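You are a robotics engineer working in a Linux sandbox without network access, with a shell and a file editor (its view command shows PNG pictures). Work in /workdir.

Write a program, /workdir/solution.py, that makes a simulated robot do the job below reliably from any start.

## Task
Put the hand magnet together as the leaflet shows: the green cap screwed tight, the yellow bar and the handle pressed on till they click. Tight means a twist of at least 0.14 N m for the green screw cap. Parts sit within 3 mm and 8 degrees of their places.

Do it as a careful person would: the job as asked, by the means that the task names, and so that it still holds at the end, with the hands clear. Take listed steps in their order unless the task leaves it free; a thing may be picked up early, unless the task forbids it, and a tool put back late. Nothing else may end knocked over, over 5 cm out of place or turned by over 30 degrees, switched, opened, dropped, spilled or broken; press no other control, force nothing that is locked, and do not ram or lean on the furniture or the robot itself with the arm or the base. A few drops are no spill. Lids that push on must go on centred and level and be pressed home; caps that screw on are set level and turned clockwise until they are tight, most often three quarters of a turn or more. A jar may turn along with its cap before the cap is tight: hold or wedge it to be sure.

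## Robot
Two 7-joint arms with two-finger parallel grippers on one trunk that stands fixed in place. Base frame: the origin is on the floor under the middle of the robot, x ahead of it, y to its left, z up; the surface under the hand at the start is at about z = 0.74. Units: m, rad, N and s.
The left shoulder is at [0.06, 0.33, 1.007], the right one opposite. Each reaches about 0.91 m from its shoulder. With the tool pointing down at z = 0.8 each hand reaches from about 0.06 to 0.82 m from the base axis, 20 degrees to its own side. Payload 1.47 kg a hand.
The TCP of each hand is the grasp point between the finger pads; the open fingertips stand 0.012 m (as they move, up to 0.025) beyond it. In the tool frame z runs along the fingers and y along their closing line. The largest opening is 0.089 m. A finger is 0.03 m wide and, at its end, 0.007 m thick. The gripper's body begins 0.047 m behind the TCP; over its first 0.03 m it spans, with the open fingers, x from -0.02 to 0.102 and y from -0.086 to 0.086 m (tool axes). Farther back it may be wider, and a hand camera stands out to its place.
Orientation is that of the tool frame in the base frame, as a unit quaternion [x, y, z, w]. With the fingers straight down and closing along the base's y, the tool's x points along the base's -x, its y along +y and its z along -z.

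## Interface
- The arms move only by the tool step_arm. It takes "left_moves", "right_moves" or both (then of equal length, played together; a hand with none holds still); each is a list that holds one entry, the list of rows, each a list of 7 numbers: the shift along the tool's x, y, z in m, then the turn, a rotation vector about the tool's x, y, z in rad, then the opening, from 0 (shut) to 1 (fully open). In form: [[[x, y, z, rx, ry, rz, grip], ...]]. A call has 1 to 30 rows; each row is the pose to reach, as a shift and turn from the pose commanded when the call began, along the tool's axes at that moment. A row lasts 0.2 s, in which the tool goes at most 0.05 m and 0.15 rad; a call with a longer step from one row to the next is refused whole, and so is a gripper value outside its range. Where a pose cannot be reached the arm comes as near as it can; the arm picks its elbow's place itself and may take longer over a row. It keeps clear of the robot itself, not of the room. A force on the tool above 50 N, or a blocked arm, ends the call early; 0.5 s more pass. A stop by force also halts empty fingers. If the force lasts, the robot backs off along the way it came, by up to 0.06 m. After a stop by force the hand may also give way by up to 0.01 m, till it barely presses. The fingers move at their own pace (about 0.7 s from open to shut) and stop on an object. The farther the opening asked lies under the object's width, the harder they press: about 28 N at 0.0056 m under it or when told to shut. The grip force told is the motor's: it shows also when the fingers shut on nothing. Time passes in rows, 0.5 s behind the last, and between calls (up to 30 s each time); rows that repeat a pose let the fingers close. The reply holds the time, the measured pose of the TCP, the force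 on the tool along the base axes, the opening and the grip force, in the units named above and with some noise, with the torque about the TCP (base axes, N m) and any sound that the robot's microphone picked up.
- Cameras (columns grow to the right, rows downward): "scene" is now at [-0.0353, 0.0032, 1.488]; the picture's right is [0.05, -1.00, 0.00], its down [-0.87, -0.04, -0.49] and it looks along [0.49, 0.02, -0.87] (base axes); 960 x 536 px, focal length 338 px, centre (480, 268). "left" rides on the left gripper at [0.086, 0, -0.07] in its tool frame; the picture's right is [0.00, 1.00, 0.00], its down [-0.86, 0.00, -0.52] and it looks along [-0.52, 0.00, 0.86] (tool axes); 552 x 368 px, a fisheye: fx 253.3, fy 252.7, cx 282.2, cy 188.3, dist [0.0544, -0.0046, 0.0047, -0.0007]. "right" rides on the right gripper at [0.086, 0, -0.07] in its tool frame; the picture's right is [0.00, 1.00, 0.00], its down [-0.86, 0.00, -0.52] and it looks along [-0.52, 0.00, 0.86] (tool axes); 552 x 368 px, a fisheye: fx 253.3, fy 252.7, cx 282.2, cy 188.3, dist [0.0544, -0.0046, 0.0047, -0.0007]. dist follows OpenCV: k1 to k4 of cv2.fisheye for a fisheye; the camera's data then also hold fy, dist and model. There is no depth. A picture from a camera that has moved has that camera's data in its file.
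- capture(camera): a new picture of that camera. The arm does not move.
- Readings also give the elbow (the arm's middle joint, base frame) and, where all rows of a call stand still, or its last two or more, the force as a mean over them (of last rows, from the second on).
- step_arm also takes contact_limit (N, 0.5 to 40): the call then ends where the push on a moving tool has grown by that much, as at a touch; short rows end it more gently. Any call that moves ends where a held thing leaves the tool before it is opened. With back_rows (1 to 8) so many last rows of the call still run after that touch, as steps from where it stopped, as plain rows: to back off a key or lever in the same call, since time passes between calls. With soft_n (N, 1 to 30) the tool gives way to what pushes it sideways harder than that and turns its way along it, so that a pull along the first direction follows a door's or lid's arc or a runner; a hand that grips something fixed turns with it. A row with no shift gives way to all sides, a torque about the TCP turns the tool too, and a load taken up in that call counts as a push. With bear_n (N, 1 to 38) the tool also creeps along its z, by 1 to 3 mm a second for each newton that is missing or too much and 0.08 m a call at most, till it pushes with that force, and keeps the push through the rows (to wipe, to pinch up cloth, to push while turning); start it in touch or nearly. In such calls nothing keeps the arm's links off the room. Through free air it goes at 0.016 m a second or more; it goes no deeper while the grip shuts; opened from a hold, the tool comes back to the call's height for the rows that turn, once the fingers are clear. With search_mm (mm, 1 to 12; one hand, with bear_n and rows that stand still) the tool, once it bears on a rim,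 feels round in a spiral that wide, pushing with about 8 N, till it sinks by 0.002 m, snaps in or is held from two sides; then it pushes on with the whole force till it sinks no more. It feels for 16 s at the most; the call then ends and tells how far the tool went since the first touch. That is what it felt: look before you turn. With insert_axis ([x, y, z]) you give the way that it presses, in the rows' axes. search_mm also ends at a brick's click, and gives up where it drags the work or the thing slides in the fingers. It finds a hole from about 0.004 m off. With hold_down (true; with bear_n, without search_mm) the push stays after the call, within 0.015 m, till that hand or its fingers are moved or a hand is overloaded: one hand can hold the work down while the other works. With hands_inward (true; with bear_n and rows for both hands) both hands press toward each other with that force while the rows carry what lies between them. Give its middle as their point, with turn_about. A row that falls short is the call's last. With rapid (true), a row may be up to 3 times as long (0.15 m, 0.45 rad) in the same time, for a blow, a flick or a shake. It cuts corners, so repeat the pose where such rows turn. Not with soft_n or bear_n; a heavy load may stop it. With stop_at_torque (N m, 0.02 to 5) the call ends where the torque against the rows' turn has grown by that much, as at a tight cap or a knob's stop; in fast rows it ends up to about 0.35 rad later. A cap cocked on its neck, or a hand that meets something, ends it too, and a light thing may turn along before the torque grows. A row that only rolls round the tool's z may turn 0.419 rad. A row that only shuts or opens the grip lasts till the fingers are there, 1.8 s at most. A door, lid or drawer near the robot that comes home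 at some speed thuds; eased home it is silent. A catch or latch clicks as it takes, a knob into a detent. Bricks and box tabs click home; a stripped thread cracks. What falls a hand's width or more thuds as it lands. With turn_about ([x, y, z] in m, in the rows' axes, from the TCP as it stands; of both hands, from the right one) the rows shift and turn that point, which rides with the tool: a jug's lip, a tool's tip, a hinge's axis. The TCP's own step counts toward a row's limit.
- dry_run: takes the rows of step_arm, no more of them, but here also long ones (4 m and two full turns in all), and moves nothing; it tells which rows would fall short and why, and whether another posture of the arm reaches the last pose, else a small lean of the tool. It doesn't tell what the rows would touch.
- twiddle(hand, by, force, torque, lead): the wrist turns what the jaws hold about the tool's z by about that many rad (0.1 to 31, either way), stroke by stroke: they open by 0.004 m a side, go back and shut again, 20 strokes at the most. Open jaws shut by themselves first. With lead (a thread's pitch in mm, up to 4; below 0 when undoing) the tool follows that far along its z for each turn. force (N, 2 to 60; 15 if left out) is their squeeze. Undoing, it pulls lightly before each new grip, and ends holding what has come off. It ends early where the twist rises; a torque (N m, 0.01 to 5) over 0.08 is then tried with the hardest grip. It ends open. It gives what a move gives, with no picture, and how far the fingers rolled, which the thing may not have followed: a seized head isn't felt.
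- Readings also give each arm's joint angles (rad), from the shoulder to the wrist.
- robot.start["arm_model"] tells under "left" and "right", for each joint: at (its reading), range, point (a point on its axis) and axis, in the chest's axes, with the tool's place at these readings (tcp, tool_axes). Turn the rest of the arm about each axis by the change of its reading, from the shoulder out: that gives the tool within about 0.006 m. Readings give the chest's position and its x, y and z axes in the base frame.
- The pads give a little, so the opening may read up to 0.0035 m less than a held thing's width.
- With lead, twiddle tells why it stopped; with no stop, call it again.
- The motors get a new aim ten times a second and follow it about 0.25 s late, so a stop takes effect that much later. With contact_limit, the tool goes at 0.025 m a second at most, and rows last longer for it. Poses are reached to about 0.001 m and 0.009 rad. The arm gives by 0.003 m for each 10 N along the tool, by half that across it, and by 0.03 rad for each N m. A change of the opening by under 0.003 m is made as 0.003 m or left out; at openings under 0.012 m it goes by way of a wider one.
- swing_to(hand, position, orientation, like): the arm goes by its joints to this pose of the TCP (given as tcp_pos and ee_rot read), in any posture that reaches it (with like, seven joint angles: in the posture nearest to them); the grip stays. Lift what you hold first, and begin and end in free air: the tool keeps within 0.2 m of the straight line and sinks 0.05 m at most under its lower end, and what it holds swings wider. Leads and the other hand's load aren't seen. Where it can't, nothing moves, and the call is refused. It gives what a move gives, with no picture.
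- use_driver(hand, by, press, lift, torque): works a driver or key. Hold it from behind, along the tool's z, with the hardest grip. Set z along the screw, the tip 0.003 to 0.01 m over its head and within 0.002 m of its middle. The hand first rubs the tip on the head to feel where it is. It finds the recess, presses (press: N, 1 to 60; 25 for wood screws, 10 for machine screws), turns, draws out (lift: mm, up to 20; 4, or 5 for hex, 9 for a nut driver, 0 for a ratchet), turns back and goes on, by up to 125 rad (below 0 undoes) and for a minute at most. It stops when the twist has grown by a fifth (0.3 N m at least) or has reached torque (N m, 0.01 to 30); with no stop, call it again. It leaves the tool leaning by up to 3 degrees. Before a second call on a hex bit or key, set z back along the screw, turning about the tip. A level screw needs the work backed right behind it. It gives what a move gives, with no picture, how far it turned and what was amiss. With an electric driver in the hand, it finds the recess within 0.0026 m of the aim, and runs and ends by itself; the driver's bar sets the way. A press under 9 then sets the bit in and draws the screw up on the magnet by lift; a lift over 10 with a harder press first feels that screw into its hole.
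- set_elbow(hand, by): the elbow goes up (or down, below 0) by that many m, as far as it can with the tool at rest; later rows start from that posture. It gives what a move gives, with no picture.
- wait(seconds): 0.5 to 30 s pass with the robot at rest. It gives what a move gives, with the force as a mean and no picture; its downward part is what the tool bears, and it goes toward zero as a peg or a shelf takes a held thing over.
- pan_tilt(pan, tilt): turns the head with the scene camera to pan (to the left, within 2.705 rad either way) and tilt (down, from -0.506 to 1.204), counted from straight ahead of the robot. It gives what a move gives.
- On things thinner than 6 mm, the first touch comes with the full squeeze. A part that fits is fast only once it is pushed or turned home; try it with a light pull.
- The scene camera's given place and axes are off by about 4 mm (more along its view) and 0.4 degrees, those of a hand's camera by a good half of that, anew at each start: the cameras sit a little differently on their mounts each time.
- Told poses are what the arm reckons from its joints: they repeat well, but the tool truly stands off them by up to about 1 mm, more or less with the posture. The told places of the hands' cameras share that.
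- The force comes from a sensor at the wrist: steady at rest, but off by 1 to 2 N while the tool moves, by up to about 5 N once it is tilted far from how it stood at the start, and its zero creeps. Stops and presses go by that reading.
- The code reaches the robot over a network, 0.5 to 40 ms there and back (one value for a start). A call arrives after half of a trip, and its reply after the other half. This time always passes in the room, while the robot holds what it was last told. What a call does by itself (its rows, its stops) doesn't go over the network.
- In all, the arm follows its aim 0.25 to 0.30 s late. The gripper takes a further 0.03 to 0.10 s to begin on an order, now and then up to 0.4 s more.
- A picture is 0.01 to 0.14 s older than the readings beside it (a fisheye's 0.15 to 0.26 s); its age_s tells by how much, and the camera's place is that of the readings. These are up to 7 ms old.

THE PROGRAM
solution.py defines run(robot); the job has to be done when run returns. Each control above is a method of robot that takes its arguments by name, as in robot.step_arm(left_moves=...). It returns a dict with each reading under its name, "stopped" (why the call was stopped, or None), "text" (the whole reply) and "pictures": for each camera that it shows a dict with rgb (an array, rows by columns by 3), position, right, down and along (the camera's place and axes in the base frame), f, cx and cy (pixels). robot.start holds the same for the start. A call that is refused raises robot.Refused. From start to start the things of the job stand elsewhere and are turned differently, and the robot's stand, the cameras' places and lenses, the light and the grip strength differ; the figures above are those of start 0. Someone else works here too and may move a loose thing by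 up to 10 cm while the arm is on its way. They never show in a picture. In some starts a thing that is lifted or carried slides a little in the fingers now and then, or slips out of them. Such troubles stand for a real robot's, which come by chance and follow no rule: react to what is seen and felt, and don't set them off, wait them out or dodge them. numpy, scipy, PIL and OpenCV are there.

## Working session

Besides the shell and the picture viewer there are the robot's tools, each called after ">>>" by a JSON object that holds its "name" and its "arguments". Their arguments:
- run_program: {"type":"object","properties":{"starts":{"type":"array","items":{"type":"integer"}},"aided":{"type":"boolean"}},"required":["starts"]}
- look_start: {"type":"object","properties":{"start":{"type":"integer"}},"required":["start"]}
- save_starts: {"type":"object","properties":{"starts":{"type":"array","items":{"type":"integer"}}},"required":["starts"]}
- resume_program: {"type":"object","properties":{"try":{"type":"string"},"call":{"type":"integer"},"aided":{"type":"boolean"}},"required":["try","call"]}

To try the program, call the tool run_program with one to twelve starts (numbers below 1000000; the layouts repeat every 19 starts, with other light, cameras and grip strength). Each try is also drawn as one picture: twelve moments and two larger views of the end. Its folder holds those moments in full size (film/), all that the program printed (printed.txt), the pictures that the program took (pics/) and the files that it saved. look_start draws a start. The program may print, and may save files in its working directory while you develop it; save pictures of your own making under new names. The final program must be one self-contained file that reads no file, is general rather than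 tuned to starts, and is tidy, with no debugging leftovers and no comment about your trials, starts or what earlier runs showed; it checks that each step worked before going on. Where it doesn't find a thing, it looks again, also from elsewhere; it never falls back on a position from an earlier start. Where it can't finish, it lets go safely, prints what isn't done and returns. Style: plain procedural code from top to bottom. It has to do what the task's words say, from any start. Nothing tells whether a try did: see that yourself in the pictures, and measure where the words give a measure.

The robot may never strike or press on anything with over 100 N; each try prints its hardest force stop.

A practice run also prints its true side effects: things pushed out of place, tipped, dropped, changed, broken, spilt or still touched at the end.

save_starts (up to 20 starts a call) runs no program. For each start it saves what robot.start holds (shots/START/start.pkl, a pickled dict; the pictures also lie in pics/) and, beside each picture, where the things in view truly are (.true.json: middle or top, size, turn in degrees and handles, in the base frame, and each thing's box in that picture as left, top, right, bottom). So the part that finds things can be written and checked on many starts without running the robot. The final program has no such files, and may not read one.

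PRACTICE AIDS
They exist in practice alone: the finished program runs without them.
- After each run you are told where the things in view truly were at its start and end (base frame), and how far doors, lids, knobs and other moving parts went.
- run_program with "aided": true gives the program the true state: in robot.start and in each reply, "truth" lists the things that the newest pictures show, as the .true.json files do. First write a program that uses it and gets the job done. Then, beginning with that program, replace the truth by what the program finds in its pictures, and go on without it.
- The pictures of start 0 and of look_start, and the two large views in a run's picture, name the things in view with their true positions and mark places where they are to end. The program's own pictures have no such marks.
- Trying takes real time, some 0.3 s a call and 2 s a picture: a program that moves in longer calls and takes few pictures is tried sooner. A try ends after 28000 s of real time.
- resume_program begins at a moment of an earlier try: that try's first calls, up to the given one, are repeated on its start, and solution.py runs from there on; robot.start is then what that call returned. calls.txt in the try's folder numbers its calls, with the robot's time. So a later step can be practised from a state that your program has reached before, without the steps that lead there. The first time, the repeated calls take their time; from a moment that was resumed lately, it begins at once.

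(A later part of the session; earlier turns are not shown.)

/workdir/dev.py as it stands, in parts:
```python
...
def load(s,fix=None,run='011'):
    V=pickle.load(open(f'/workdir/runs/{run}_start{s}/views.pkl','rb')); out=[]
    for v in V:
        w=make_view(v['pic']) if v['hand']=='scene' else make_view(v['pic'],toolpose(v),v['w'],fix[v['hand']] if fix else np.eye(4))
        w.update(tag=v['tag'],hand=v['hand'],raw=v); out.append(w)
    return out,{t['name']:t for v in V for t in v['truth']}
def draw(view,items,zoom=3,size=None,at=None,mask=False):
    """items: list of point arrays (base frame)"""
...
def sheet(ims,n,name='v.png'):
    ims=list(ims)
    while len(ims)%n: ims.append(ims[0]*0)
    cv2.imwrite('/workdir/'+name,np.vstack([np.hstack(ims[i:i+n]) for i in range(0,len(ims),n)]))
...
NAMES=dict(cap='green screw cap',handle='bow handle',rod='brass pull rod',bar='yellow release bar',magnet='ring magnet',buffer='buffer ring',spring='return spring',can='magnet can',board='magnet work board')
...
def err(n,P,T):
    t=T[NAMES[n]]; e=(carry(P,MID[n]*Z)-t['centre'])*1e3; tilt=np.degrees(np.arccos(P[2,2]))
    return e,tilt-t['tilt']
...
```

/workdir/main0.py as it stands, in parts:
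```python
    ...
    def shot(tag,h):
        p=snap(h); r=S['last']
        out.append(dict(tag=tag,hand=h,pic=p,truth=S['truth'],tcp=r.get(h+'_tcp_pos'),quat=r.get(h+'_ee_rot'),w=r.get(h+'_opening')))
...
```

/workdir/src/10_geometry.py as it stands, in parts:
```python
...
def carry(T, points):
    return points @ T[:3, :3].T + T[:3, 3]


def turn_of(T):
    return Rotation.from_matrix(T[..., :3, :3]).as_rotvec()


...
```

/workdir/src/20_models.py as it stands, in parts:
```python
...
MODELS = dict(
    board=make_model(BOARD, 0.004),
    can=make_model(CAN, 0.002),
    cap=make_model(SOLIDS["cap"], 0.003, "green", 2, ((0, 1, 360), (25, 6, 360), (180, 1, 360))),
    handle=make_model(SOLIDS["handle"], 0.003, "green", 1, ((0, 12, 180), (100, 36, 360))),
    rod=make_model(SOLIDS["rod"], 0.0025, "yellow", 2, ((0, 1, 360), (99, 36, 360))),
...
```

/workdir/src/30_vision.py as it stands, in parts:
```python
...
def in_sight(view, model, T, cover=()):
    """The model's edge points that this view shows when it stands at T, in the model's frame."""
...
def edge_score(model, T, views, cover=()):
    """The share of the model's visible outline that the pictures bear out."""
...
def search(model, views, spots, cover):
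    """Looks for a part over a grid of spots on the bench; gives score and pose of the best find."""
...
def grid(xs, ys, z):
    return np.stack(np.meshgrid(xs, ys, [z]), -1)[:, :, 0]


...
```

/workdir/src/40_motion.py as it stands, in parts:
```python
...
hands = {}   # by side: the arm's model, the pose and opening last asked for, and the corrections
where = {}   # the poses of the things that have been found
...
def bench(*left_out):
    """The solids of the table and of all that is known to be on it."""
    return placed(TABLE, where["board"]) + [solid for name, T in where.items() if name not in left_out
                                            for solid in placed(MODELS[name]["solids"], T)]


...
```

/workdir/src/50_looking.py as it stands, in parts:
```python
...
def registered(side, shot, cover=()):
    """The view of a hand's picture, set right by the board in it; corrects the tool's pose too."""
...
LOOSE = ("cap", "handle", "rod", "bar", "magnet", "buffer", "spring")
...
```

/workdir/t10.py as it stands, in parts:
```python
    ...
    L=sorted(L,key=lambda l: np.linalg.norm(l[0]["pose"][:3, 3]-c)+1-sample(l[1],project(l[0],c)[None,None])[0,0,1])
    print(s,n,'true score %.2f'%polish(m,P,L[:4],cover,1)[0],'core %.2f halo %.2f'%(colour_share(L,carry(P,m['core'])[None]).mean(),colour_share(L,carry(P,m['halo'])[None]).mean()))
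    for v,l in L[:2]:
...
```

```bash
cd /workdir && cat > t13.py <<'E'
from dev import *
import json
def truth(s): return {t['name']:t for t in json.load(open(f'shots/{s%19}/pics/000_scene.true.json'))['things']} if isinstance(json.load(open(f'shots/{s%19}/pics/000_scene.true.json')),dict) else {t['name']:t for t in json.load(open(f'shots/{s%19}/pics/000_scene.true.json'))}
for s in map(int,sys.argv[1:]):
    D=pickle.load(open(f'runs/012_start{s}/survey.pkl','rb')); T=truth(s)
    print(s,'board',D['board'][:3,3]*1e3,np.degrees(turn_of(D['board'])),T[NAMES['board']].get('centre'),'can',D['can'][:3,3]*1e3,T[NAMES['can']]['centre'])
    where.clear(); where['board']=D['board']; where['can']=D['can']
    views=[]
    for side,*shot in D['shots']:
        hands[side]=dict(fix=D['fix'][side]); v=registered(side,shot); views.append(v)
        d=hands[side]['drift']; print(side,'drift',(carry(d,shot[1][:3,3])-shot[1][:3,3])*1e3,np.degrees(turn_of(d)),'score %.2f'%edge_score(MODELS['board'],D['board'],[v],bench('board')[1:]))
    for h in D['fix']: print(h,D['fix'][h][:3,3]*1e3,np.degrees(turn_of(D['fix'][h])))
    spots=carry(D['board'],grid(np.arange(-.24,.13,.004),np.arange(-.46,.46,.004),-.004))
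    for n in LOOSE:
        t0=time.process_time(); sc,P=search(MODELS[n],views,spots,bench()); where[n]=P
        print(n,'%.2f'%sc,*err(n,P,T),'%.1fs'%(time.process_time()-t0))
    sheet([draw(v,[carry(where[n],in_sight(v,MODELS[n],where[n],bench(n,'board'))[0]) for n in where],zoom=1) for v in views],3,f'm{s%3}.png')
E
export OMP_NUM_THREADS=1; python t13.py 0 > o1.txt 2>&1 & python t13.py 4 13 > o2.txt 2>&1; wait; cat o1.txt o2.txt
```

```text
0 board [409.16  80.63 749.  ] [ 0.    0.   -0.07] [0.41, 0.08, 0.754] can [439.    80.71 750.5 ] [0.44, 0.08, 0.782]
left drift [-0.51 -0.31  0.09] [ 0.06 -0.16  0.09] score 0.69
left drift [0.4  0.12 0.3 ] [-0.09  0.1  -0.05] score 0.67
left drift [0.72 0.73 0.41] [-0.16  0.08  0.07] score 0.68
left drift [-0.37  0.43  0.55] [-0.12 -0.08 -0.03] score 0.78
right drift [-1.12 -0.23 -0.21] [ 0.13 -0.09 -0.3 ] score 0.78
right drift [-0.86  0.06  0.09] [-0.03 -0.08 -0.23] score 0.69
right drift [-0.51  0.16  0.06] [ 0.08  0.06 -0.25] score 0.72
right drift [-0.91  0.18 -0.01] [-0.04 -0.06 -0.23] score 0.72
left [1.42 0.09 1.1 ] [-0.17  0.07  0.03]
right [ 2.92  1.64 -0.01] [-0.18  0.   -0.06]
cap 0.82 [-0.89  0.57 -0.34] 0.6490421987606871 2.3s
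handle 0.68 [-0.89  0.7   0.14] 0.29498061275761245 2.5s
rod 0.85 [-1.08  0.78 -0.68] 0.15036535919380134 3.9s
bar 0.59 [-1.46  0.76  0.05] -5.937918632769154 2.1s
magnet 0.82 [0.17 0.51 1.14] 3.4073018390471494 2.4s
buffer 0.81 [-0.35 -0.26  0.99] 0.5784255675363674 2.2s
spring 0.59 [-0.54  0.6   1.23] 0.47488466135888535 2.3s
4 board [510.15  30.29 749.  ] [ 0.    0.   -0.33] [0.51, 0.03, 0.754] can [539.88  30.47 750.5 ] [0.54, 0.03, 0.782]
left drift [ 0.09 -0.11 -1.57] [-0.23 -0.01  0.03] score 0.51
left drift [ 0.23 -0.43  0.17] [0.19 0.15 0.05] score 0.57
left drift [-0.31 -1.42  0.25] [ 0.17 -0.04 -0.1 ] score 0.53
left drift [ 0.6   0.46 -0.65] [ 0.05  0.18 -0.09] score 0.54
right drift [-1.32  0.02 -0.12] [ 0.02 -0.07 -0.33] score 0.69
right drift [-1.28  0.15  0.28] [ 0.06 -0.09 -0.31] score 0.63
right drift [-1.03  0.47  0.31] [-0.04  0.03 -0.39] score 0.71
right drift [-1.3  -0.11 -0.47] [ 0.13 -0.05 -0.4 ] score 0.66
left [-0.41 -2.55  4.55] [0.1  0.05 0.03]
right [ 1.32 -0.09  0.56] [-0.07 -0.54 -0.34]
cap 0.76 [-1.1   0.03  0.52] 1.459233823157821 2.9s
handle 0.58 [0.21 0.18 1.25] 0.11758125364916339 3.0s
rod 0.82 [-0.47  0.46  0.15] 0.14385354405244674 3.9s
bar 0.63 [-1.1   1.06 -0.17] -7.3045959464945724 1.6s
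magnet 0.83 [-0.01  0.64  0.31] 0.9495327872886392 2.5s
buffer 0.69 [2.49 1.19 1.3 ] 1.359107269730572 2.2s
spring 0.67 [-0.67  0.   -0.  ] 1.4470933369949381 2.4s
13 board [510.73  29.9  749.  ] [0.   0.   0.07] [0.51, 0.03, 0.754] can [540.97  29.86 750.5 ] [0.54, 0.03, 0.782]
left drift [-0.58 -1.04 -1.  ] [ 0.15 -0.27  0.09] score 0.71
left drift [ 0.39 -0.2   0.13] [ 0.04  0.14 -0.01] score 0.73
left drift [0.68 0.85 0.05] [-0.15  0.08  0.12] score 0.73
left drift [-0.07  0.25  0.52] [-0.03  0.08 -0.  ] score 0.77
right drift [ 0.75 -0.82  0.48] [ 0.04 -0.12 -0.13] score 0.77
right drift [ 1.25 -0.69 -0.13] [ 0.04 -0.11 -0.03] score 0.76
right drift [ 1.45 -0.85 -0.07] [ 0.1   0.05 -0.06] score 0.72
right drift [0.4  0.02 0.01] [-0.16 -0.3  -0.08] score 0.71
left [ 0.66 -2.33  2.69] [-0.41 -0.23 -0.17]
right [ 2.    0.77 -4.67] [-0.21  0.12  0.05]
cap 0.78 [ 1.14  0.25 -0.14] 0.423981030729588 2.7s
handle 0.59 [ 1.28 -0.02  0.34] -0.46816992892452447 2.7s
rod 0.72 [ 0.66 -0.02  0.15] 0.3721430861659889 3.9s
bar 0.57 [ 1.51 -0.27  0.15] 2.282665562478414 1.8s
magnet 0.83 [ 0.37 -0.78  0.16] 2.107079771408869 2.4s
buffer 0.91 [0.84 0.11 0.12] 0.5836994838367998 2.1s
spring 0.62 [ 0.39 -0.28 -0.54] 3.2106879501053305 2.3s
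```

View /workdir/m1.png

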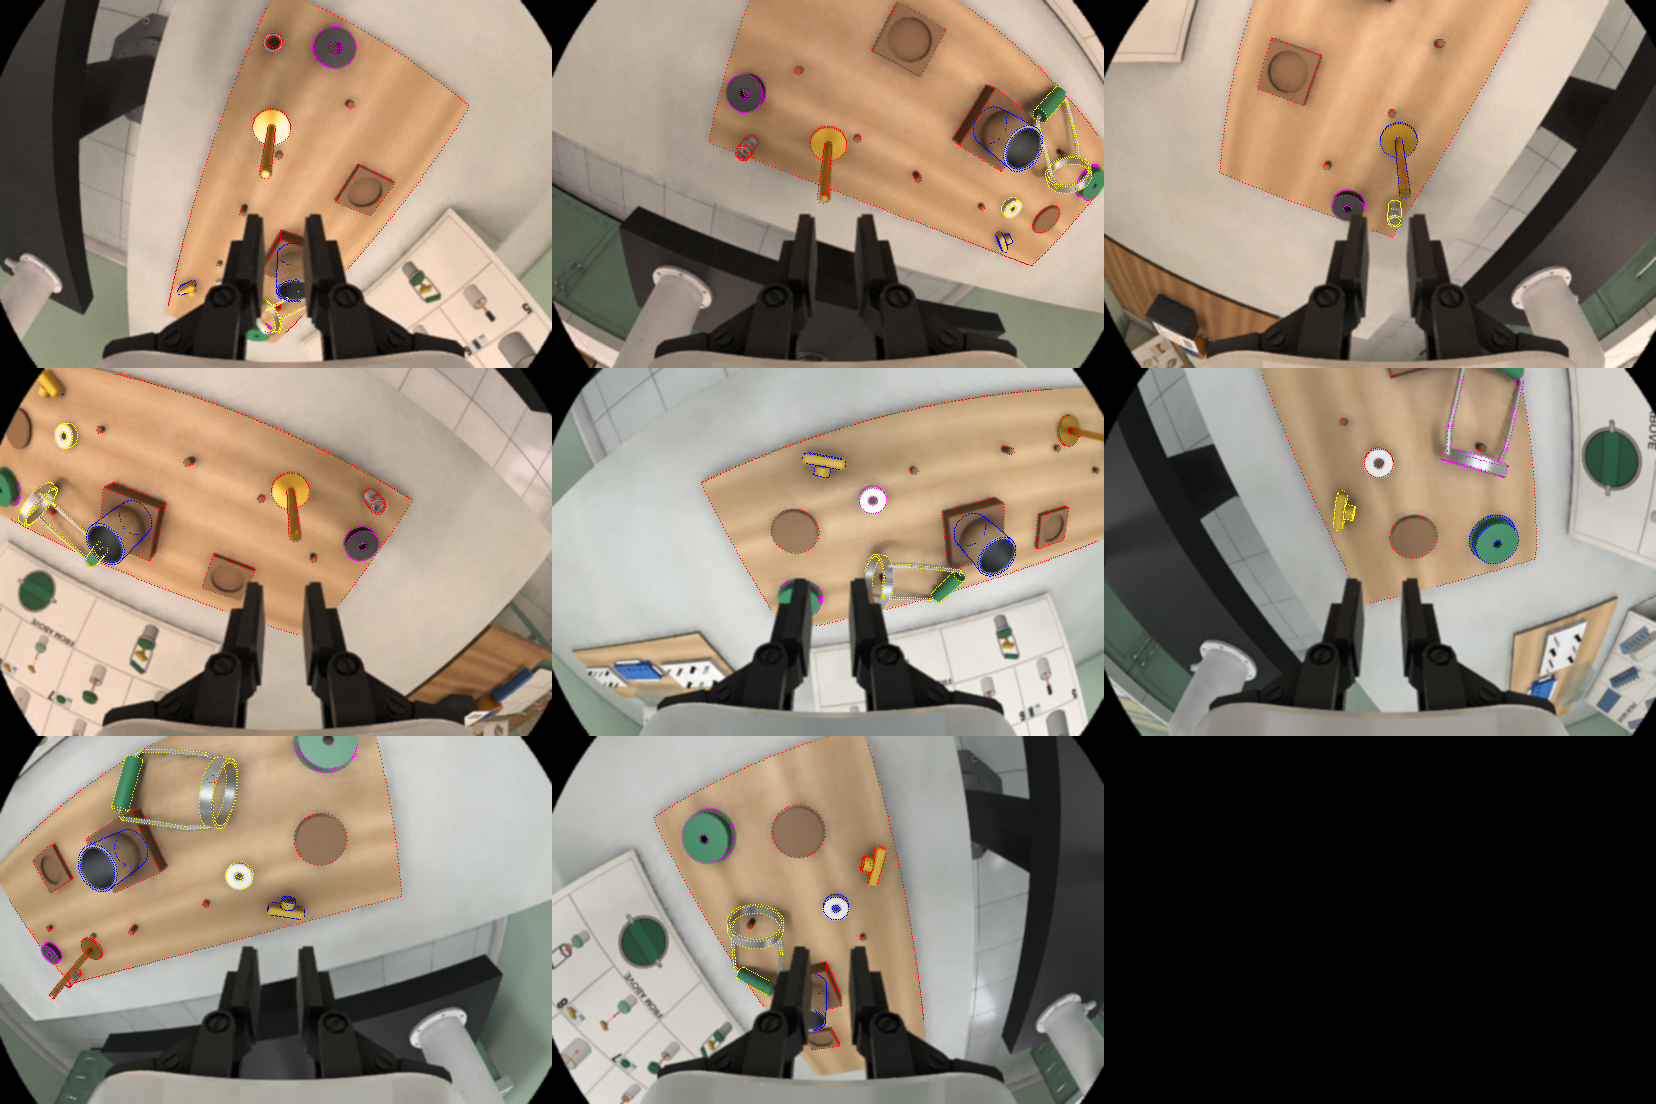

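```bash
cd /workdir && cat > layouts2.py <<'E'
import json
names=dict(rod='brass pull rod',mag='ring magnet',buf='buffer ring',spr='return spring',cap='green screw cap',bar='yellow release bar',han='bow handle')
for s in range(19):
    d={t['name']:t for t in json.load(open(f'shots/{s}/pics/000_scene.true.json'))['things']}
    b=d['magnet work board']['centre']
    print(s,b[:2],' '.join('%s(%d,%d,%d|%d,%d)'%(k,round((d[n]['centre'][0]-b[0])*1e3),round((d[n]['centre'][1]-b[1])*1e3),d[n]['centre'][2]*1e3-740,d[n]['yaw'],d[n]['tilt']) for k,n in names.items() if n in d))
E
python layouts2.py; cat lib1.py | head -120
```

```text
0 [0.41, 0.08] rod(-29,-139,61|48,0) mag(-140,111,6|-127,0) buf(-67,243,13|-99,0) spr(-13,130,25|-88,0) cap(57,-191,17|12,0) bar(-97,-191,17|-170,90) han(-28,-293,24|-139,97)
1 [0.46, 0.08] rod(-207,113,5|-144,106) mag(-50,241,15|16,0) buf(46,224,13|-158,0) spr(17,106,25|-144,0) cap(-124,-56,16|44,17) bar(-99,-206,17|-109,90) han(41,-156,29|-171,103)
2 [0.41, 0.08] rod(-35,67,61|-105,0) mag(-9,240,15|69,0) buf(-160,-39,4|-24,0) spr(46,-56,25|-22,0) cap(53,-206,17|-75,0) bar(-98,133,17|60,90) han(-44,-130,29|107,103)
3 [0.41, 0.03] rod(-42,370,12|-171,99) mag(57,247,15|70,0) buf(-40,69,13|165,0) spr(57,-62,25|142,0) cap(-78,-24,17|-106,0) bar(-136,-119,8|102,90) han(40,-249,24|10,108)
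4 [0.51, 0.03] rod(-46,-119,61|161,0) mag(-124,-1,14|-62,26) buf(-155,183,4|175,0) spr(9,-89,25|54,0) cap(59,-206,17|-117,0) bar(-135,-157,8|87,90) han(-21,110,30|89,101)
5 [0.41, 0.03] rod(12,75,61|38,0) mag(9,269,15|132,0) buf(-162,150,4|143,0) spr(-143,-151,8|91,90) cap(-124,29,16|15,17) bar(-148,-72,8|23,90) han(28,-171,31|-97,100)
6 [0.51, -0.07] rod(-36,-155,61|92,0) mag(-85,108,15|-90,0) buf(-3,97,13|-108,0) spr(24,150,25|-98,0) cap(37,-225,17|121,0) bar(-55,-24,17|100,90) han(-73,-244,25|4,107)
7 [0.46, -0.02] rod(-83,26,61|180,0) mag(-85,116,15|58,0) buf(-51,-34,13|78,0) spr(-93,206,25|156,0) cap(60,-120,17|-90,0) bar(-145,-122,8|-165,90) han(-26,-107,29|124,103)
8 [0.46, -0.02] rod(-107,4,61|-12,0) mag(-68,160,15|120,0) buf(-124,-186,12|-81,36) spr(-67,230,25|180,0) cap(32,-90,17|71,0) bar(18,65,17|9,90) han(-46,-261,27|50,104)
9 [0.56, 0.08] rod(-29,361,11|178,99) mag(-84,-61,15|-19,0) buf(39,57,13|-90,0) spr(-174,-111,16|-40,0) cap(61,-183,17|-114,0) bar(-87,-137,17|93,90) han(-120,-242,24|-34,108)
10 [0.56, 0.08] rod(-103,204,61|-73,0) mag(11,248,15|-26,0) buf(-118,67,13|12,0) spr(-17,-49,25|134,0) cap(-9,-148,17|-39,0) bar(-34,96,17|-148,90) han(-133,-32,24|29,97)
11 [0.41, -0.07] rod(28,361,11|173,99) mag(36,200,15|104,0) buf(-44,-121,13|-147,0) spr(-96,205,25|59,0) cap(-111,82,17|75,0) bar(-139,-146,11|61,70) han(-80,-270,24|-138,97)
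12 [0.51, 0.08] rod(0,-81,61|103,0) mag(-133,156,11|-3,18) buf(29,269,13|-80,0) spr(-97,-42,25|0,0) cap(56,-176,17|97,0) bar(-150,-7,8|-3,90) han(-99,-231,24|-102,108)
13 [0.51, 0.03] rod(-69,154,61|-70,0) mag(-49,251,15|88,0) buf(-41,-109,13|177,0) spr(-100,231,25|169,0) cap(61,-230,17|54,0) bar(-91,-146,17|-117,90) han(68,-83,33|148,98)
14 [0.51, 0.08] rod(24,301,52|65,0) mag(-84,18,15|84,0) buf(59,-72,13|-96,0) spr(26,49,25|115,0) cap(-14,-295,14|-88,12) bar(-104,-48,17|111,90) han(-88,-163,29|178,103)
15 [0.56, 0.08] rod(27,71,61|119,0) mag(-65,200,15|-175,0) buf(-124,-139,11|-68,34) spr(-161,-92,16|-176,0) cap(29,-134,17|-112,0) bar(-71,-202,17|-134,90) han(-29,-289,24|127,97)
16 [0.56, 0.03] rod(-149,139,52|105,0) mag(62,224,15|1,0) buf(-86,102,13|21,0) spr(-43,-277,25|139,0) cap(60,-198,17|33,0) bar(-106,-203,17|121,90) han(-102,-87,29|178,103)
17 [0.41, 0.08] rod(-157,81,52|40,0) mag(-89,51,15|128,0) buf(-100,-42,13|-124,0) spr(6,-138,25|27,0) cap(-112,-255,17|138,0) bar(57,123,21|-166,0) han(30,-244,24|172,97)
18 [0.41, 0.08] rod(-75,206,61|19,0) mag(-83,63,15|86,0) buf(-153,94,4|109,0) spr(42,-77,25|20,0) cap(-132,-53,14|-85,13) bar(36,-225,17|45,90) han(42,-145,29|172,103)
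import numpy as np, cv2, pickle
from scipy.spatial.transform import Rotation
DOWN = np.diag([-1.0, 1.0, -1.0])
UP=np.array([0,0,1.0])
S = {}
def rot(v): return Rotation.from_rotvec(v).as_matrix()
def rotvec(R): return Rotation.from_matrix(R).as_rotvec()
def Rz(a): return rot([0,0,a])
def Ry(a): return rot([0,a,0])
def Rx(a): return rot([a,0,0])
def unit(v): return np.asarray(v,float)/np.linalg.norm(v)
def tip(w): return np.interp(w,[0,.008,.022,.036,.0486,.062,.076,.0889],[.0248,.0252,.0251,.0245,.0232,.0205,.0168,.0124])
def init(robot):
    S['robot']=robot; S['last']=robot.start
    S['grip']={h:robot.start[h+'_opening']/0.0889 for h in ('left','right')}
    S['aim']={h:pose(h) for h in ('left','right')}
    S['arm']=robot.start.get('arm_model') or pickle.load(open('/workdir/shots/0/start.pkl','rb'))['arm_model']
def pose(h):
    r=S['last']; return np.array(r[h+'_tcp_pos']), Rotation.from_quat(r[h+'_ee_rot']).as_matrix()
def chain(h,q):
    m=S['arm'][h]; n=len(q)
    R=np.tile(np.eye(3),(n,1,1)); t=np.zeros((n,3)); A=[];P=[]
    for j in range(7):
        a=R@unit(m['axis'][j]); p=R@np.array(m['point'][j])+t
        Rj=rot(a*(q[:,j]-m['at'][j])[:,None])
        R=Rj@R; t=np.einsum('nij,nj->ni',Rj,t-p)+p
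        A.append(a);P.append(p)
    c=np.array([0,0,1.007])
    return R@np.array(m['tcp'])+t+c, R@np.array(m['tool_axes']).T, np.stack(A,1), np.stack(P,1)+c
REST=np.array([0.5,-0.3,0,2.1,0,1.2,0]); W=np.array([0.3,0.3,1,0.1,0.3,0.3,0.05])
def ik(h,p,R,seed):
    q=np.array(seed,float); lo,hi=np.array(S['arm'][h]['range']).T
    for it in range(60):
        t,Rt,A,P=chain(h,q)
        e=np.hstack([p-t,0.3*rotvec(R@Rt.transpose(0,2,1))])
        J=np.concatenate([np.cross(A,t[:,None]-P),0.3*A],2).transpose(0,2,1)
        Ji=J.transpose(0,2,1)@np.linalg.inv(J@J.transpose(0,2,1)+1e-4*np.eye(6))
        z=-0.3*W*(q-REST)+np.maximum(lo+0.5-q,0)-np.maximum(q-hi+0.5,0)
        if it>50: z*=0
        dq=(Ji@(e-(J@z[...,None])[...,0])[...,None])[...,0]+z
        q=np.clip(q+dq/np.maximum(1,np.abs(dq).max(1,keepdims=True)/0.4),lo+0.05,hi-0.05)
    return q,np.linalg.norm(e,axis=1)
def best_q(h,p,R):
    seeds=[[*REST[:4],a,b,c] for a,b in((0,1.2),(1.3,1),(-1.3,1),(0,-0.6)) for c in(-2,0,2)]
    q,e=ik(h,np.array(p),R,seeds); lo,hi=np.array(S['arm'][h]['range']).T
    c=(W*(q-REST)**2).sum(1)+1000*e+20*((np.maximum(lo+0.5-q,0)+np.maximum(q-hi+0.5,0))**2).sum(1)
    return q[c.argmin()],e[c.argmin()]
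def log(tag,h,p=None,R=None):
    r=S['last']; p1,R1=pose(h)
    extra=[l for l in r['text'].split('\n') if not any(l.startswith(k) for k in('left_','right_','clock','chest','head','left joints','right joints'))]
    print(tag,h,'t',r['clock'],'at',np.round(p1,4),'' if p is None else 'err %s %s'%(np.round((p1-p)*1e3,1),np.round(rotvec(R1@R.T),3)),'F',r[h+'_force'],'T',r[h+'_wrist_torque'],'w',r[h+'_opening'],r[h+'_finger_force'],extra)
def swing(h,p,R):
    q,e=best_q(h,p,R)
    S['last']=S['robot'].swing_to(hand=h,position=[float(x) for x in p],orientation=[float(x) for x in Rotation.from_matrix(R).as_quat()],like=[float(x) for x in q])
    S['aim'][h]=(np.array(p,float),R); log('swing',h,p,R); print('   q',np.round(q,2),round(e,4),S['last'][h+'_joint angles'])
def move(h,p=None,R=None,w=None,step=0.04,rstep=0.12,hold=0,**kw):
    p0,R0=S['aim'][h]
    p=p0 if p is None else np.array(p,float); R=R0 if R is None else R
    if w is not None: S['grip'][h]=min(1,w/0.0889)
    d=R0.T@(p-p0); rv=rotvec(R0.T@R)
    n=int(min(30-hold,max(1,np.ceil(np.linalg.norm(d)/step),np.ceil(np.linalg.norm(rv)/rstep))))
    rows=[[*(d*k/n),*(rv*k/n),min(1,S['grip'][h])] for k in range(1,n+1)]
    rows=[[float(x) for x in r] for r in rows+[rows[-1]]*hold]
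    r=S['robot'].step_arm(**{h+'_moves':[rows]},**kw); S['last']=r
    S['aim'][h]=pose(h) if r['stopped'] or 'bear_n' in kw or 'soft_n' in kw else (p,R)
    log('move',h,p,R)
    return r
def settle(h,p,R,n=3):
    for k in range(n):
        p1,R1=pose(h); pa,Ra=S['aim'][h]
        if np.linalg.norm(p-p1)<0.0003: break
        move(h,pa+(p-p1)*0.8,rot(0.5*rotvec(R@R1.T))@Ra,hold=1)
def snap(h):
    r=S['robot'].capture(camera=h); S['truth']=r.get('truth')
    return r['pictures'][h]
def truth(names=None,cam='scene'):
    snap(cam); T={t['name']:t for t in S['truth']['things']} if isinstance(S['truth'],dict) else {t['name']:t for t in S['truth']}
    for n in names or []:
        for k,t in T.items():
            if n in k: print('TRUE',k,t['centre'],t['yaw'],t['tilt'],t['foot_top_z'])
    return T
```

```bash
cd /workdir && sed -n '/^def run/,$p' runs/008_start0/solution.py; cut -c1-420 runs/008_start0/printed.txt | head -60
```

```text
def run(robot):
    init(robot); h='right'; S['grip'][h]=0
    C=np.array([0.44,0.08,0])
    move(h,bear_n=8,hold=5)
    def roll(a,n=None,**kw):
        n=n or int(np.ceil(abs(a)/0.4))
        r=robot.step_arm(right_moves=[[[0,0,0,0,0,a*k/n,S['grip'][h]] for k in list(range(1,n+1))]],**kw); S['last']=r; S['aim'][h]=pose(h); log('roll',h); print('   q',r['right_joint angles'])
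        return r
    def unload():
        f=S['last'][h+'_force'][2]
        robot.step_arm(right_moves=[[[0,0,-0.0003*max(f,0)*k,0,0,0,0] for k in (0.5,1,1)]])
        S['last']=robot.wait(seconds=0.5); S['aim'][h]=pose(h); log('unload',h)
    for stroke in range(7):
        unload()
        z=pose(h)[0][2]
        move(h,w=0.066,hold=1); move(h,C+[0,0,z+0.003])
        roll(-4.5)
        move(h,C+[0,0,z+0.0005])
        move(h,w=0,hold=1)
        move(h,bear_n=30,hold=5)
        for k in range(3):
            r=roll(1.5,10,bear_n=30,stop_at_torque=0.25)
            truth(['can','cap'],h)
            if r['stopped']: break
        if r['stopped']: break
    for k in range(5):
        r=roll(0.1,2,bear_n=30);  truth(['can','cap'],h)
    unload(); move(h,w=0.066,hold=1); move(h,C+[0,0,0.95]); truth(['can','cap','rod'],h)
move right t 140.5 at [0.4398 0.08   0.8331] err [ 0.1 -0.3 -4.8] [ 0.003 -0.001  0.   ] F [-2.2, -1.1, 6.8] T [0.02, 0.07, 0.01] w 0.0528 28.0 []
unload right t 142.6 at [0.4398 0.08   0.8331]  F [-1.2, -0.2, 3.6] T [0.03, 0.04, 0.0] w 0.0528 27.3 []
move right t 144.2 at [0.4397 0.08   0.8331] err [-0.1  0.   0. ] [-0.001  0.002  0.002] F [0.2, 0.1, -0.2] T [-0.01, 0.04, 0.0] w 0.0661 0.1 []
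move right t 144.9 at [0.4397 0.08   0.8331] err [-0.3  0.  -3. ] [-0.001  0.002  0.002] F [0.1, 0.0, 0.0] T [-0.01, 0.02, 0.0] w 0.0661 0.1 []
roll right t 147.9 at [0.4402 0.0799 0.8341]  F [0.3, 0.0, 0.2] T [0.0, 0.03, -0.01] w 0.0661 0.1 []
   q [-1.293, -1.323, 1.578, 1.74, 1.326, 1.524, -2.147]
move right t 148.7 at [0.4402 0.0799 0.8333] err [ 0.2 -0.1 -0.3] [0. 0. 0.] F [0.3, 0.0, 0.1] T [0.0, 0.03, -0.01] w 0.0661 0.1 []
move right t 150.0 at [0.4403 0.0799 0.8333] err [ 0.3 -0.1 -0.3] [0. 0. 0.] F [0.7, 0.3, 0.2] T [-0.03, 0.08, -0.01] w 0.0528 27.9 []
move right t 151.8 at [0.4408 0.0802 0.831 ] err [ 0.8  0.2 -2.6] [ 0.002 -0.001 -0.002] F [-8.6, -5.4, 29.2] T [-0.25, 0.45, -0.02] w 0.0528 28.2 []
roll right t 154.3 at [0.4398 0.0804 0.8307]  F [-10.6, -4.4, 28.4] T [-0.22, 0.34, 0.02] w 0.0528 28.0 []
   q [-1.292, -1.347, 1.567, 1.747, 1.354, 1.532, -0.658]
TRUE magnet can [0.441, 0.081, 0.782] -90.0 0 [0.751, 0.813]
TRUE green screw cap [0.441, 0.081, 0.814] -73.0 0 [0.806, 0.823]
roll right t 156.9 at [0.4399 0.0816 0.83  ]  F [-10.5, -4.2, 29.4] T [-0.35, 0.4, 0.01] w 0.0528 27.6 []
   q [-1.295, -1.374, 1.552, 1.733, 1.367, 1.557, 0.85]
TRUE magnet can [0.441, 0.081, 0.782] -90.0 0 [0.751, 0.813]
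TRUE green screw cap [0.441, 0.081, 0.814] -159.0 0 [0.806, 0.822]
roll right t 159.4 at [0.4409 0.0817 0.8294]  F [-7.9, -2.2, 30.1] T [-0.12, 0.31, 0.03] w 0.0528 27.6 []
   q [-1.299, -1.388, 1.541, 1.737, 1.388, 1.569, 2.342]
TRUE magnet can [0.441, 0.081, 0.782] -91.0 0 [0.751, 0.813]
TRUE green screw cap [0.441, 0.081, 0.813] 115.0 0 [0.805, 0.821]
unload right t 161.6 at [0.4409 0.0816 0.8295]  F [-3.3, 0.4, 15.6] T [0.02, 0.09, 0.02] w 0.0528 28.1 []
move right t 163.2 at [0.4409 0.0816 0.8296] err [0.  0.  0.1] [0. 0. 0.] F [0.2, 0.2, 0.2] T [-0.04, 0.02, 0.0] w 0.0661 0.1 []
move right t 163.9 at [0.4387 0.0784 0.8231] err [-1.3 -1.6 -9.4] [0. 0. 0.] F [0.2, 0.0, 0.2] T [-0.01, 0.03, 0.0] w 0.0661 0.0 []
roll right t 167.1 at [0.4389 0.0788 0.823 ]  F [-0.1, -0.1, 0.1] T [0.01, -0.03, 0.0] w 0.0661 0.1 []
   q [-1.318, -1.084, 1.792, 1.772, 1.115, 1.286, -2.086]
move right t 167.8 at [0.4408 0.0794 0.8305] err [ 0.8 -0.6  0.5] [-0.001  0.003 -0.003] F [0.1, 0.0, 0.4] T [-0.01, 0.01, 0.0] w 0.0661 0.1 []
move right t 169.5 at [0.4399 0.0798 0.8306] err [-0.1 -0.2  0.6] [-0.002  0.005 -0.003] F [0.3, 0.7, 2.7] T [-0.11, 0.09, -0.01] w 0.0528 27.7 []
move right t 171.3 at [0.4413 0.0802 0.8297] err [ 1.3  0.2 -0.3] [ 0.002  0.004 -0.003] F [-8.4, -3.3, 29.8] T [-0.28, 0.42, -0.01] w 0.0528 27.8 []
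roll right t 173.8 at [0.4403 0.0804 0.8293]  F [-11.7, -4.4, 28.7] T [-0.08, 0.29, 0.02] w 0.0528 27.7 []
   q [-1.306, -1.178, 1.703, 1.751, 1.204, 1.381, -0.614]
TRUE magnet can [0.441, 0.081, 0.782] -91.0 0 [0.751, 0.813]
TRUE green screw cap [0.441, 0.081, 0.813] 29.0 0 [0.805, 0.821]
roll right t 176.4 at [0.4402 0.0814 0.8288]  F [-10.6, -2.2, 28.6] T [-0.32, 0.35, 0.02] w 0.0528 27.8 []
   q [-1.299, -1.257, 1.644, 1.744, 1.272, 1.45, 0.869]
TRUE magnet can [0.441, 0.081, 0.782] -91.0 0 [0.751, 0.813]
TRUE green screw cap [0.441, 0.081, 0.812] -57.0 0 [0.804, 0.821]
roll right t 179.0 at [0.4414 0.0816 0.8282]  F [-8.2, -2.2, 29.5] T [-0.05, 0.37, 0.02] w 0.0528 28.1 []
   q [-1.297, -1.314, 1.6, 1.742, 1.325, 1.496, 2.353]
TRUE magnet can [0.441, 0.081, 0.782] -91.0 0 [0.751, 0.813]
TRUE green screw cap [0.441, 0.081, 0.812] -142.0 0 [0.804, 0.82]
unload right t 181.1 at [0.4413 0.0815 0.8283]  F [-2.6, 1.2, 14.9] T [0.08, 0.13, 0.02] w 0.0528 27.9 []
move right t 182.7 at [0.4412 0.0813 0.8283] err [-0.1 -0.2  0. ] [ 0.003 -0.001  0.   ] F [-0.3, 0.4, 0.6] T [-0.06, -0.05, 0.0] w 0.0661 0.2 []
move right t 183.5 at [0.4389 0.0777 0.8223] err [-1.1 -2.3 -9. ] [-0.008  0.007 -0.009] F [-0.1, 0.0, 0.3] T [-0.01, -0.02, 0.0] w 0.0661 0.0 []
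roll right t 186.4 at [0.4388 0.078  0.8218]  F [0.2, -0.2, -0.3] T [0.02, 0.02, -0.01] w 0.0661 0.0 []
   q [-1.379, -0.906, 1.955, 1.794, 0.934, 1.134, -2.012]
move right t 187.2 at [0.44   0.0795 0.8289] err [ 0.  -0.5  0.1] [ 0.    -0.    -0.002] F [0.3, 0.1, -0.1] T [-0.04, 0.04, 0.0] w 0.0661 0.0 []
move right t 188.9 at [0.4402 0.0796 0.8294] err [ 0.2 -0.4  0.6] [ 0.    -0.    -0.002] F [0.1, 0.2, -0.1] T [-0.05, 0.02, -0.01] w 0.0528 27.8 []
move right t 190.6 at [0.4416 0.0806 0.8281] err [ 1.6  0.6 -0.7] [ 0.002  0.004 -0.004] F [-10.3, -6.7, 29.7] T [-0.33, 0.51, -0.01] w 0.0528 27.7 []
roll right t 193.3 at [0.4404 0.0806 0.8277]  F [-12.7, -6.5, 30.2] T [-0.04, 0.34, 0.03] w 0.0528 27.9 []
   q [-1.33, -1.052, 1.81, 1.763, 1.087, 1.269, -0.578]
TRUE magnet can [0.441, 0.081, 0.782] -91.0 0 [0.751, 0.813]
TRUE green screw cap [0.442, 0.081, 0.811] 132.0 0 [0.803, 0.82]
roll right t 195.8 at [0.4404 0.0817 0.8273]  F [-10.5, -2.4, 28.9] T [-0.37, 0.42, 0.02] w 0.0528 28.1 []
   q [-1.307, -1.173, 1.714, 1.747, 1.194, 1.37, 0.89]
TRUE magnet can [0.442, 0.081, 0.782] -91.0 0 [0.751, 0.813]
TRUE green screw cap [0.442, 0.081, 0.811] 46.0 0 [0.803, 0.819]
roll right t 197.7 at [0.4407 0.0815 0.8273]  F [-0.6, -1.4, 1.2] T [-0.06, 0.11, -0.02] w 0.0528 28.4 ['stopped in row 5 (right hand): the torque grew by the amount asked; the commanded pose is now the measured one']
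   q [-1.304, -1.208, 1.686, 1.747, 1.227, 1.403, 1.522]
TRUE magnet can [0.441, 0.08, 0.782] -93.0 0 [0.751, 0.813]
```

```bash
cd /workdir && sed -n '/^def run/,$p' runs/010_start0/solution.py; cut -c1-330 runs/010_start0/printed.txt | head -50; cat shots/0/pics/000_scene.true.json | head -c 2500
```

```text
def run(robot):
    init(robot); h='right'
    def carry(name,o,Rp,gp,th,w,w0,target,z0,z1,force):
        # gp: point of the part (part frame) that gets the low finger corner
        down=-Rp[:,1]*np.sign(Rp[2,1]); hub=-Rp[:,2]
        z=np.cos(th)*down+np.sin(th)*hub; x=-np.sin(th)*down+np.cos(th)*hub
        R=frame(x,z); p=o+Rp@gp[0]+down*gp[1]-R@[-0.015,0,tip(w)]
        swing(h,p+[0,0,0.13],R); move(h,w=w0)
        move(h,p+[0,0,0.03]); snap(h); move(h,p,step=0.004,contact_limit=5); move(h,w=0,hold=2)
        p,R=pose(h); G=(Rp.T@(p-o),Rp.T@R); snap(h)
        move(h,[p[0],p[1],1.0],step=0.025); snap(h)
        for s in (1,-1):
            Rt=frame([0,s,0],UP)
            if (Rt@G[1])[0,2]>0: break
        R=Rt@G[1]; at=lambda z: np.array([*target,z])+Rt@G[0]
        swing(h,at(0.95),R); move(h,at(z0)); snap(h); truth([name,'rod','can'],h)
        move(h,at(z1),step=0.002,contact_limit=3); snap(h); truth([name,'rod'],h)
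        ax=[float(v) for v in R.T@-UP]
        r=move(h,bear_n=5,insert_axis=ax,hold=8); truth([name,'rod','can'],h); r=move(h,bear_n=1,insert_axis=ax,hold=8)
        f=S['last'][h+'_force']
        r=move(h,pose(h)[0]+np.array(f)*0.0005,hold=1)
        move(h,w=w0,hold=2); p=pose(h)[0]; move(h,p+[-0.05,0,0.05]);snap(h); move(h,p+[-0.05,0,0.15])
        T=truth([name,'rod','can'],h)
        t=[v for k,v in T.items() if name in k][0]; c=np.array([*t['centre'][:2],t['foot_top_z'][1]+0.025]); R=Rz(-1.57)@DOWN
        swing(h,c+[0,0,0.06],R); move(h,w=0,hold=2); move(h,c+[0,0,0.008]); move(h,c-[0,0,0.02],step=0.002,contact_limit=2)
        for f in (5,10,15,20,25,30,38):
            r=move(h,bear_n=f,hold=5); truth([name,'can'],h)
        r=move(h,bear_n=1,hold=8); move(h,c+[0,0,0.06]); truth([name,'rod','can'],h)
    T=truth(['rod','bar','handle'],h)
    a=np.radians(-170); Rp=frame([np.cos(a),np.sin(a),0],np.array([np.sin(a),-np.cos(a),0]))
    carry('bar',np.array([0.314,-0.111,0.757])-0.01*Rp[:,2],Rp,([0,0,0.015],0.0065),0.785,0.042,0.058,[0.442,0.081],0.865,0.83,(10,20,36))
    a=np.radians(-139); Rp=frame([np.cos(a),np.sin(a),0],np.array([-0.651,0.749,-0.122]))
    carry('handle',np.array([0.383,-0.213,0.764])-0.057*Rp[:,2],Rp,([0,0,0.062],0.012),0.785,0.075,0.089,[0.441,0.081],0.88,0.79,(10,20,36))
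TRUE brass pull rod [0.442, 0.081, 0.807] 17.0 0 [0.755, 0.859]
TRUE yellow release bar [0.314, -0.111, 0.757] -170.0 90 [0.749, 0.765]
TRUE bow handle [0.383, -0.213, 0.764] -139.0 97 [0.727, 0.802]
swing right t 211.1 at [ 0.3127 -0.0997  0.9076] err [ 0.7  0.2 -0.4] [-0.002 -0.002 -0.001] F [-0.7, 0.4, 0.2] T [0.0, -0.14, 0.11] w 0.0661 0.3 []
   q [ 0.98  0.12  0.09  2.15 -0.47  1.54  2.65] 0.0 [0.967, 0.126, 0.101, 2.149, -0.473, 1.539, 2.651]
move right t 212.1 at [ 0.3117 -0.0996  0.9077] err [-0.3  0.3 -0.3] [-0.002 -0.002 -0.001] F [-0.5, 0.3, 0.1] T [-0.01, -0.12, 0.08] w 0.0581 0.1 []
move right t 213.2 at [ 0.3123 -0.0994  0.8076] err [ 0.3  0.5 -0.4] [-0.003 -0.003 -0.   ] F [-0.4, 0.4, -0.2] T [-0.04, -0.12, 0.08] w 0.0581 0.1 []
move right t 215.4 at [ 0.3119 -0.0999  0.7776] err [-0.1  0.  -0.4] [-0.002 -0.002 -0.001] F [-0.6, 0.3, -0.1] T [-0.03, -0.14, 0.11] w 0.0581 0.0 []
move right t 217.3 at [ 0.3119 -0.0999  0.7777] err [-0.1  0.  -0.3] [-0.002 -0.002 -0.001] F [-0.7, 0.4, -0.1] T [-0.04, -0.15, 0.12] w 0.0422 27.8 []
move right t 219.7 at [ 0.3116 -0.1003  1.0003] err [-0.3 -0.4  0.3] [-0.002 -0.002 -0.001] F [-0.8, -0.1, -0.6] T [-0.04, -0.18, 0.13] w 0.0422 27.8 []
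swing right t 225.1 at [0.4216 0.0811 0.9711] err [ 0.3 -0.  -0.2] [-0.001 -0.    -0.003] F [-0.1, -0.6, 0.0] T [0.1, -0.08, 0.08] w 0.0422 28.3 []
   q [ 0.93  0.05  0.12  2.15 -1.04  0.79 -1.38] 0.0 [0.946, 0.056, 0.099, 2.149, -1.042, 0.794, -1.381]
move right t 226.3 at [0.4213 0.0809 0.8861] err [-0.  -0.2 -0.2] [-0.002 -0.    -0.001] F [-0.4, -0.2, 0.2] T [0.04, -0.07, 0.04] w 0.0422 27.6 []
TRUE yellow release bar [0.443, 0.08, 0.876] 90.0 0 [0.865, 0.886]
TRUE brass pull rod [0.442, 0.081, 0.807] 17.0 0 [0.755, 0.859]
TRUE magnet can [0.441, 0.081, 0.782] -121.0 0 [0.751, 0.813]
move right t 228.2 at [0.4213 0.0813 0.8774] err [-0.   0.2 26.1] [-0.001 -0.    -0.003] F [-0.3, 0.1, 0.1] T [0.03, -0.07, 0.03] w 0.0422 27.9 ["stopped in row 7 (right hand): the force on the tool changed by as much as was asked; the commanded pose now lies on the row's line, as far along as the tool got"]
TRUE yellow release bar [0.443, 0.081, 0.867] 90.0 0 [0.857, 0.877]
TRUE brass pull rod [0.442, 0.081, 0.807] 17.0 0 [0.755, 0.859]
move right t 230.6 at [0.4215 0.0826 0.8767] err [ 0.2  1.3 -0.7] [ 0.003 -0.004 -0.001] F [-1.1, -0.4, 4.2] T [0.04, -0.08, 0.04] w 0.0422 26.8 []
TRUE yellow release bar [0.443, 0.082, 0.866] 90.0 0 [0.856, 0.877]
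TRUE brass pull rod [0.442, 0.081, 0.807] 17.0 0 [0.755, 0.859]
TRUE magnet can [0.441, 0.081, 0.782] -121.0 0 [0.751, 0.813]
move right t 232.9 at [0.4212 0.0814 0.8754] err [-0.3 -1.2 -1.3] [-0.003  0.004  0.001] F [-0.2, 0.1, 0.6] T [0.05, 0.0, 0.04] w 0.0422 27.4 []
move right t 233.9 at [0.4212 0.0814 0.8754] err [ 0.1 -0.  -0.3] [0. 0. 0.] F [-0.2, 0.1, 0.4] T [0.04, -0.01, 0.04] w 0.0422 27.7 []
move right t 235.2 at [0.4211 0.0814 0.8763] err [-0.  -0.   0.6] [0. 0. 0.] F [0.0, -0.1, 0.3] T [0.05, -0.03, 0.03] w 0.0581 0.0 []
move right t 236.3 at [0.3713 0.0808 0.9266] err [ 0.2 -0.6  0.3] [0. 0. 0.] F [0.0, -0.2, 0.5] T [0.06, -0.01, 0.05] w 0.0581 0.0 []
move right t 237.5 at [0.3711 0.0808 1.0264] err [ 0.  -0.6  0.1] [0.    0.003 0.   ] F [0.1, -0.5, -0.1] T [0.09, -0.06, 0.06] w 0.0581 0.0 []
TRUE yellow release bar [0.442, 0.081, 0.861] 90.0 0 [0.851, 0.871]
TRUE brass pull rod [0.442, 0.081, 0.807] 17.0 0 [0.755, 0.859]
TRUE magnet can [0.441, 0.081, 0.782] -120.0 0 [0.751, 0.813]
swing right t 239.3 at [0.4423 0.0811 0.9558] err [ 0.3  0.1 -0.2] [ 0.001 -0.004 -0.002] F [0.3, 0.0, 0.4] T [-0.01, 0.05, 0.0] w 0.0581 0.1 []
   q [ 0.76  0.31  0.07  1.67 -0.02  1.16 -0.73] 0.0 [0.771, 0.312, 0.058, 1.674, -0.021, 1.152, -0.733]
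move right t 240.8 at [0.4423 0.081  0.9558] err [ 0.3  0.  -0.2] [ 0.001 -0.004 -0.002] F [0.4, 0.0, 0.8] T [-0.01, 0.07, 0.0] w 0.0 22.3 []
move right t 241.8 at [0.4423 0.0814 0.9043] err [0.3 0.4 0.3] [-0.001 -0.001 -0.001] F [0.1, -0.1, 0.4] T [0.01, 0.02, 0.02] w 0.0 22.7 []
move right t 243.7 at [0.4425 0.0815 0.8955] err [ 0.5  0.5 19.5] [ 0.     0.    -0.001] F [0.2, -0.1, 0.7] T [-0.01, 0.05, 0.0] w 0.0 22.5 ["stopped in row 7 (right hand): the force on the tool changed by as much as was asked; the commanded pose now lies on the row's line, as far along as the tool got"]
move right t 245.4 at [0.4426 0.0819 0.8953] err [ 0.1  0.4 -0.2] [ 0.    -0.003  0.   ] F [-0.2, -0.8, 5.1] T [-0.06, 0.04, 0.01] w 0.0 22.0 []
TRUE yellow release bar [0.443, 0.082, 0.861] 90.0 0 [0.851, 0.871]
TRUE magnet can [0.442, 0.081, 0.782] -120.0 0 [0.751, 0.813]
move right t 247.2 at [0.4427 0.082  0.8952] err [ 0.1  0.1 -0.1] [ 0.001 -0.001  0.   ] F [-0.9, -1.1, 10.3] T [-0.15, 0.06, 0.01] w 0.0 22.0 []
TRUE yellow release bar [0.443, 0.082, 0.861] 90.0 0 [0.851, 0.871]
TRUE magnet can [0.442, 0.081, 0.782] -120.0 0 [0.751, 0.813]
move right t 249.0 at [0.4432 0.0823 0.8952] err [0.5 0.3 0. ] [-0.    -0.003 -0.   ] F [-2.2, -2.5, 15.0] T [-0.24, 0.1, 0.01] w 0.0 21.6 []
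TRUE yellow release bar [0.443, 0.083, 0.861] 90.0 1 [0.851, 0.871]
TRUE magnet can [0.442, 0.081, 0.782] -120.0 0 [0.751, 0.813]
move right t 250.7 at [0.4435 0.0826 0.8951] err [ 0.3  0.3 -0.1] [ 0.001 -0.001  0.   ] F [-3.1, -3.8, 20.4] T [-0.23, 0.12, 0.01] w 0.0 22.1 []
TRUE yellow release bar [0.444, 0.083, 0.861] 90.0 1 [0.851, 0.871]
TRUE magnet can [0.442, 0.081, 0.782] -120.0 1 [0.751, 0.813]
move right t 252.5 at [0.4445 0.0835 0.8949] err [ 1.   0.9 -0.2] [ 0.004 -0.001  0.   ] F [-4.2, -5.1, 25.8] T [-0.24, 0.19, 0.01] w 0.0 22.3 []
TRUE yellow release bar [0.444, 0.084, 0.861] 90.0 2 [0.85, 0.871]
{"time_s": 0.0, "things": [{"name": "brass pull rod", "centre": [0.381, -0.059, 0.801], "size": [0.039, 0.039, 0.104], "yaw": 48.0, "tilt": 0, "foot_top_z": [0.749, 0.853], "box": [505, 242, 521, 273]}, {"name": "ring magnet", "centre": [0.27, 0.191, 0.746], "size": [0.038, 0.038, 0.012], "yaw": -127.0, "tilt": 0, "foot_top_z": [0.74, 0.752], "box": [400, 294, 416, 311]}, {"name": "buffer ring", "centre": [0.343, 0.323, 0.753], "size": [0.028, 0.028, 0.009], "yaw": -99.0, "tilt": 0, "foot_top_z": [0.749, 0.758], "box": [353, 266, 365, 277]}, {"name": "return spring", "centre": [0.397, 0.21, 0.765], "size": [0.016, 0.015, 0.033], "yaw": -88.0, "tilt": 0, "foot_top_z": [0.749, 0.782], "box": [403, 246, 411, 258]}, {"name": "green screw cap", "centre": [0.467, -0.111, 0.757], "size": [0.059, 0.059, 0.016], "yaw": 12.0, "tilt": 0, "foot_top_z": [0.749, 0.765], "box": [522, 227, 544, 248]}, {"name": "yellow release bar", "centre": [0.313, -0.111, 0.757], "size": [0.042, 0.016, 0.02], "yaw": -170.0, "tilt": 90, "foot_top_z": [0.749, 0.765], "box": [529, 282, 540, 299]}, {"name": "bow handle", "centre": [0.382, -0.213, 0.764], "size": [0.076, 0.061, 0.114], "yaw": -139.0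, "tilt": 97, "foot_top_z": [0.727, 0.802], "box": [552, 242, 602, 287]}, {"name": "magnet can", "centre": [0.44, 0.08, 0.782], "size": [0.046, 0.046, 0.062], "yaw": -90.0, "tilt": 0, "foot_top_z": [0.751, 0.813], "box": [449, 222, 469, 248]}, {"name": "magnet work board", "centre": [0.41, 0.08, 0.754], "size": [0.56, 0.24, 0.029], "yaw": -90.0, "tilt": 0, "foot_top_z": [0.74, 0.769], "box": [340, 213, 572, 303]}, {"name": "bright steel tab", "centre": [0.575, -0.381, 0.764], "size": [0.01, 0.001, 0.026], "yaw": -90.0, "tilt": 0, "foot_top_z": [0.751, 0.777]}, {"name": "black plastic sleeve", "centre": [0.575, -0.417, 0.761], "size": [0.01, 0.008, 0.021], "yaw": -90.0, "tilt": 0, "foot_top_z": [0.751, 0.772]}, {"name": "black plastic sleeve", "centre": [0.625, -0.399, 0.761], "size": [0.01, 0.008, 0.021], "yaw": -90.0, "tilt": 0, "foot_top_z": [0.751, 0.772]}, {"name": "rusty reject tab", "centre": [0.575, -0.453, 0.764], "size": [0.01, 0.001, 0.026], "yaw": -90.0, "tilt": 0, "foot_top_z": [0.751, 0.777]}, {"name": "bright steel tab", "centre": [0.625, -0.435, 0.764], "size": [0.01, 0.001, 0.026], "yaw": -90.0, "tilt": 0, "foot_top_z": [0.751, 0.777]}, {"name": "hand magnet leaflet", "centre": [0.712, 0.159, 0.873], "size": [0.42, 0.193, 0.265], "yaw": -100.0, "tilt": 0, "foot_top_z": [0.74, 1.005
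```

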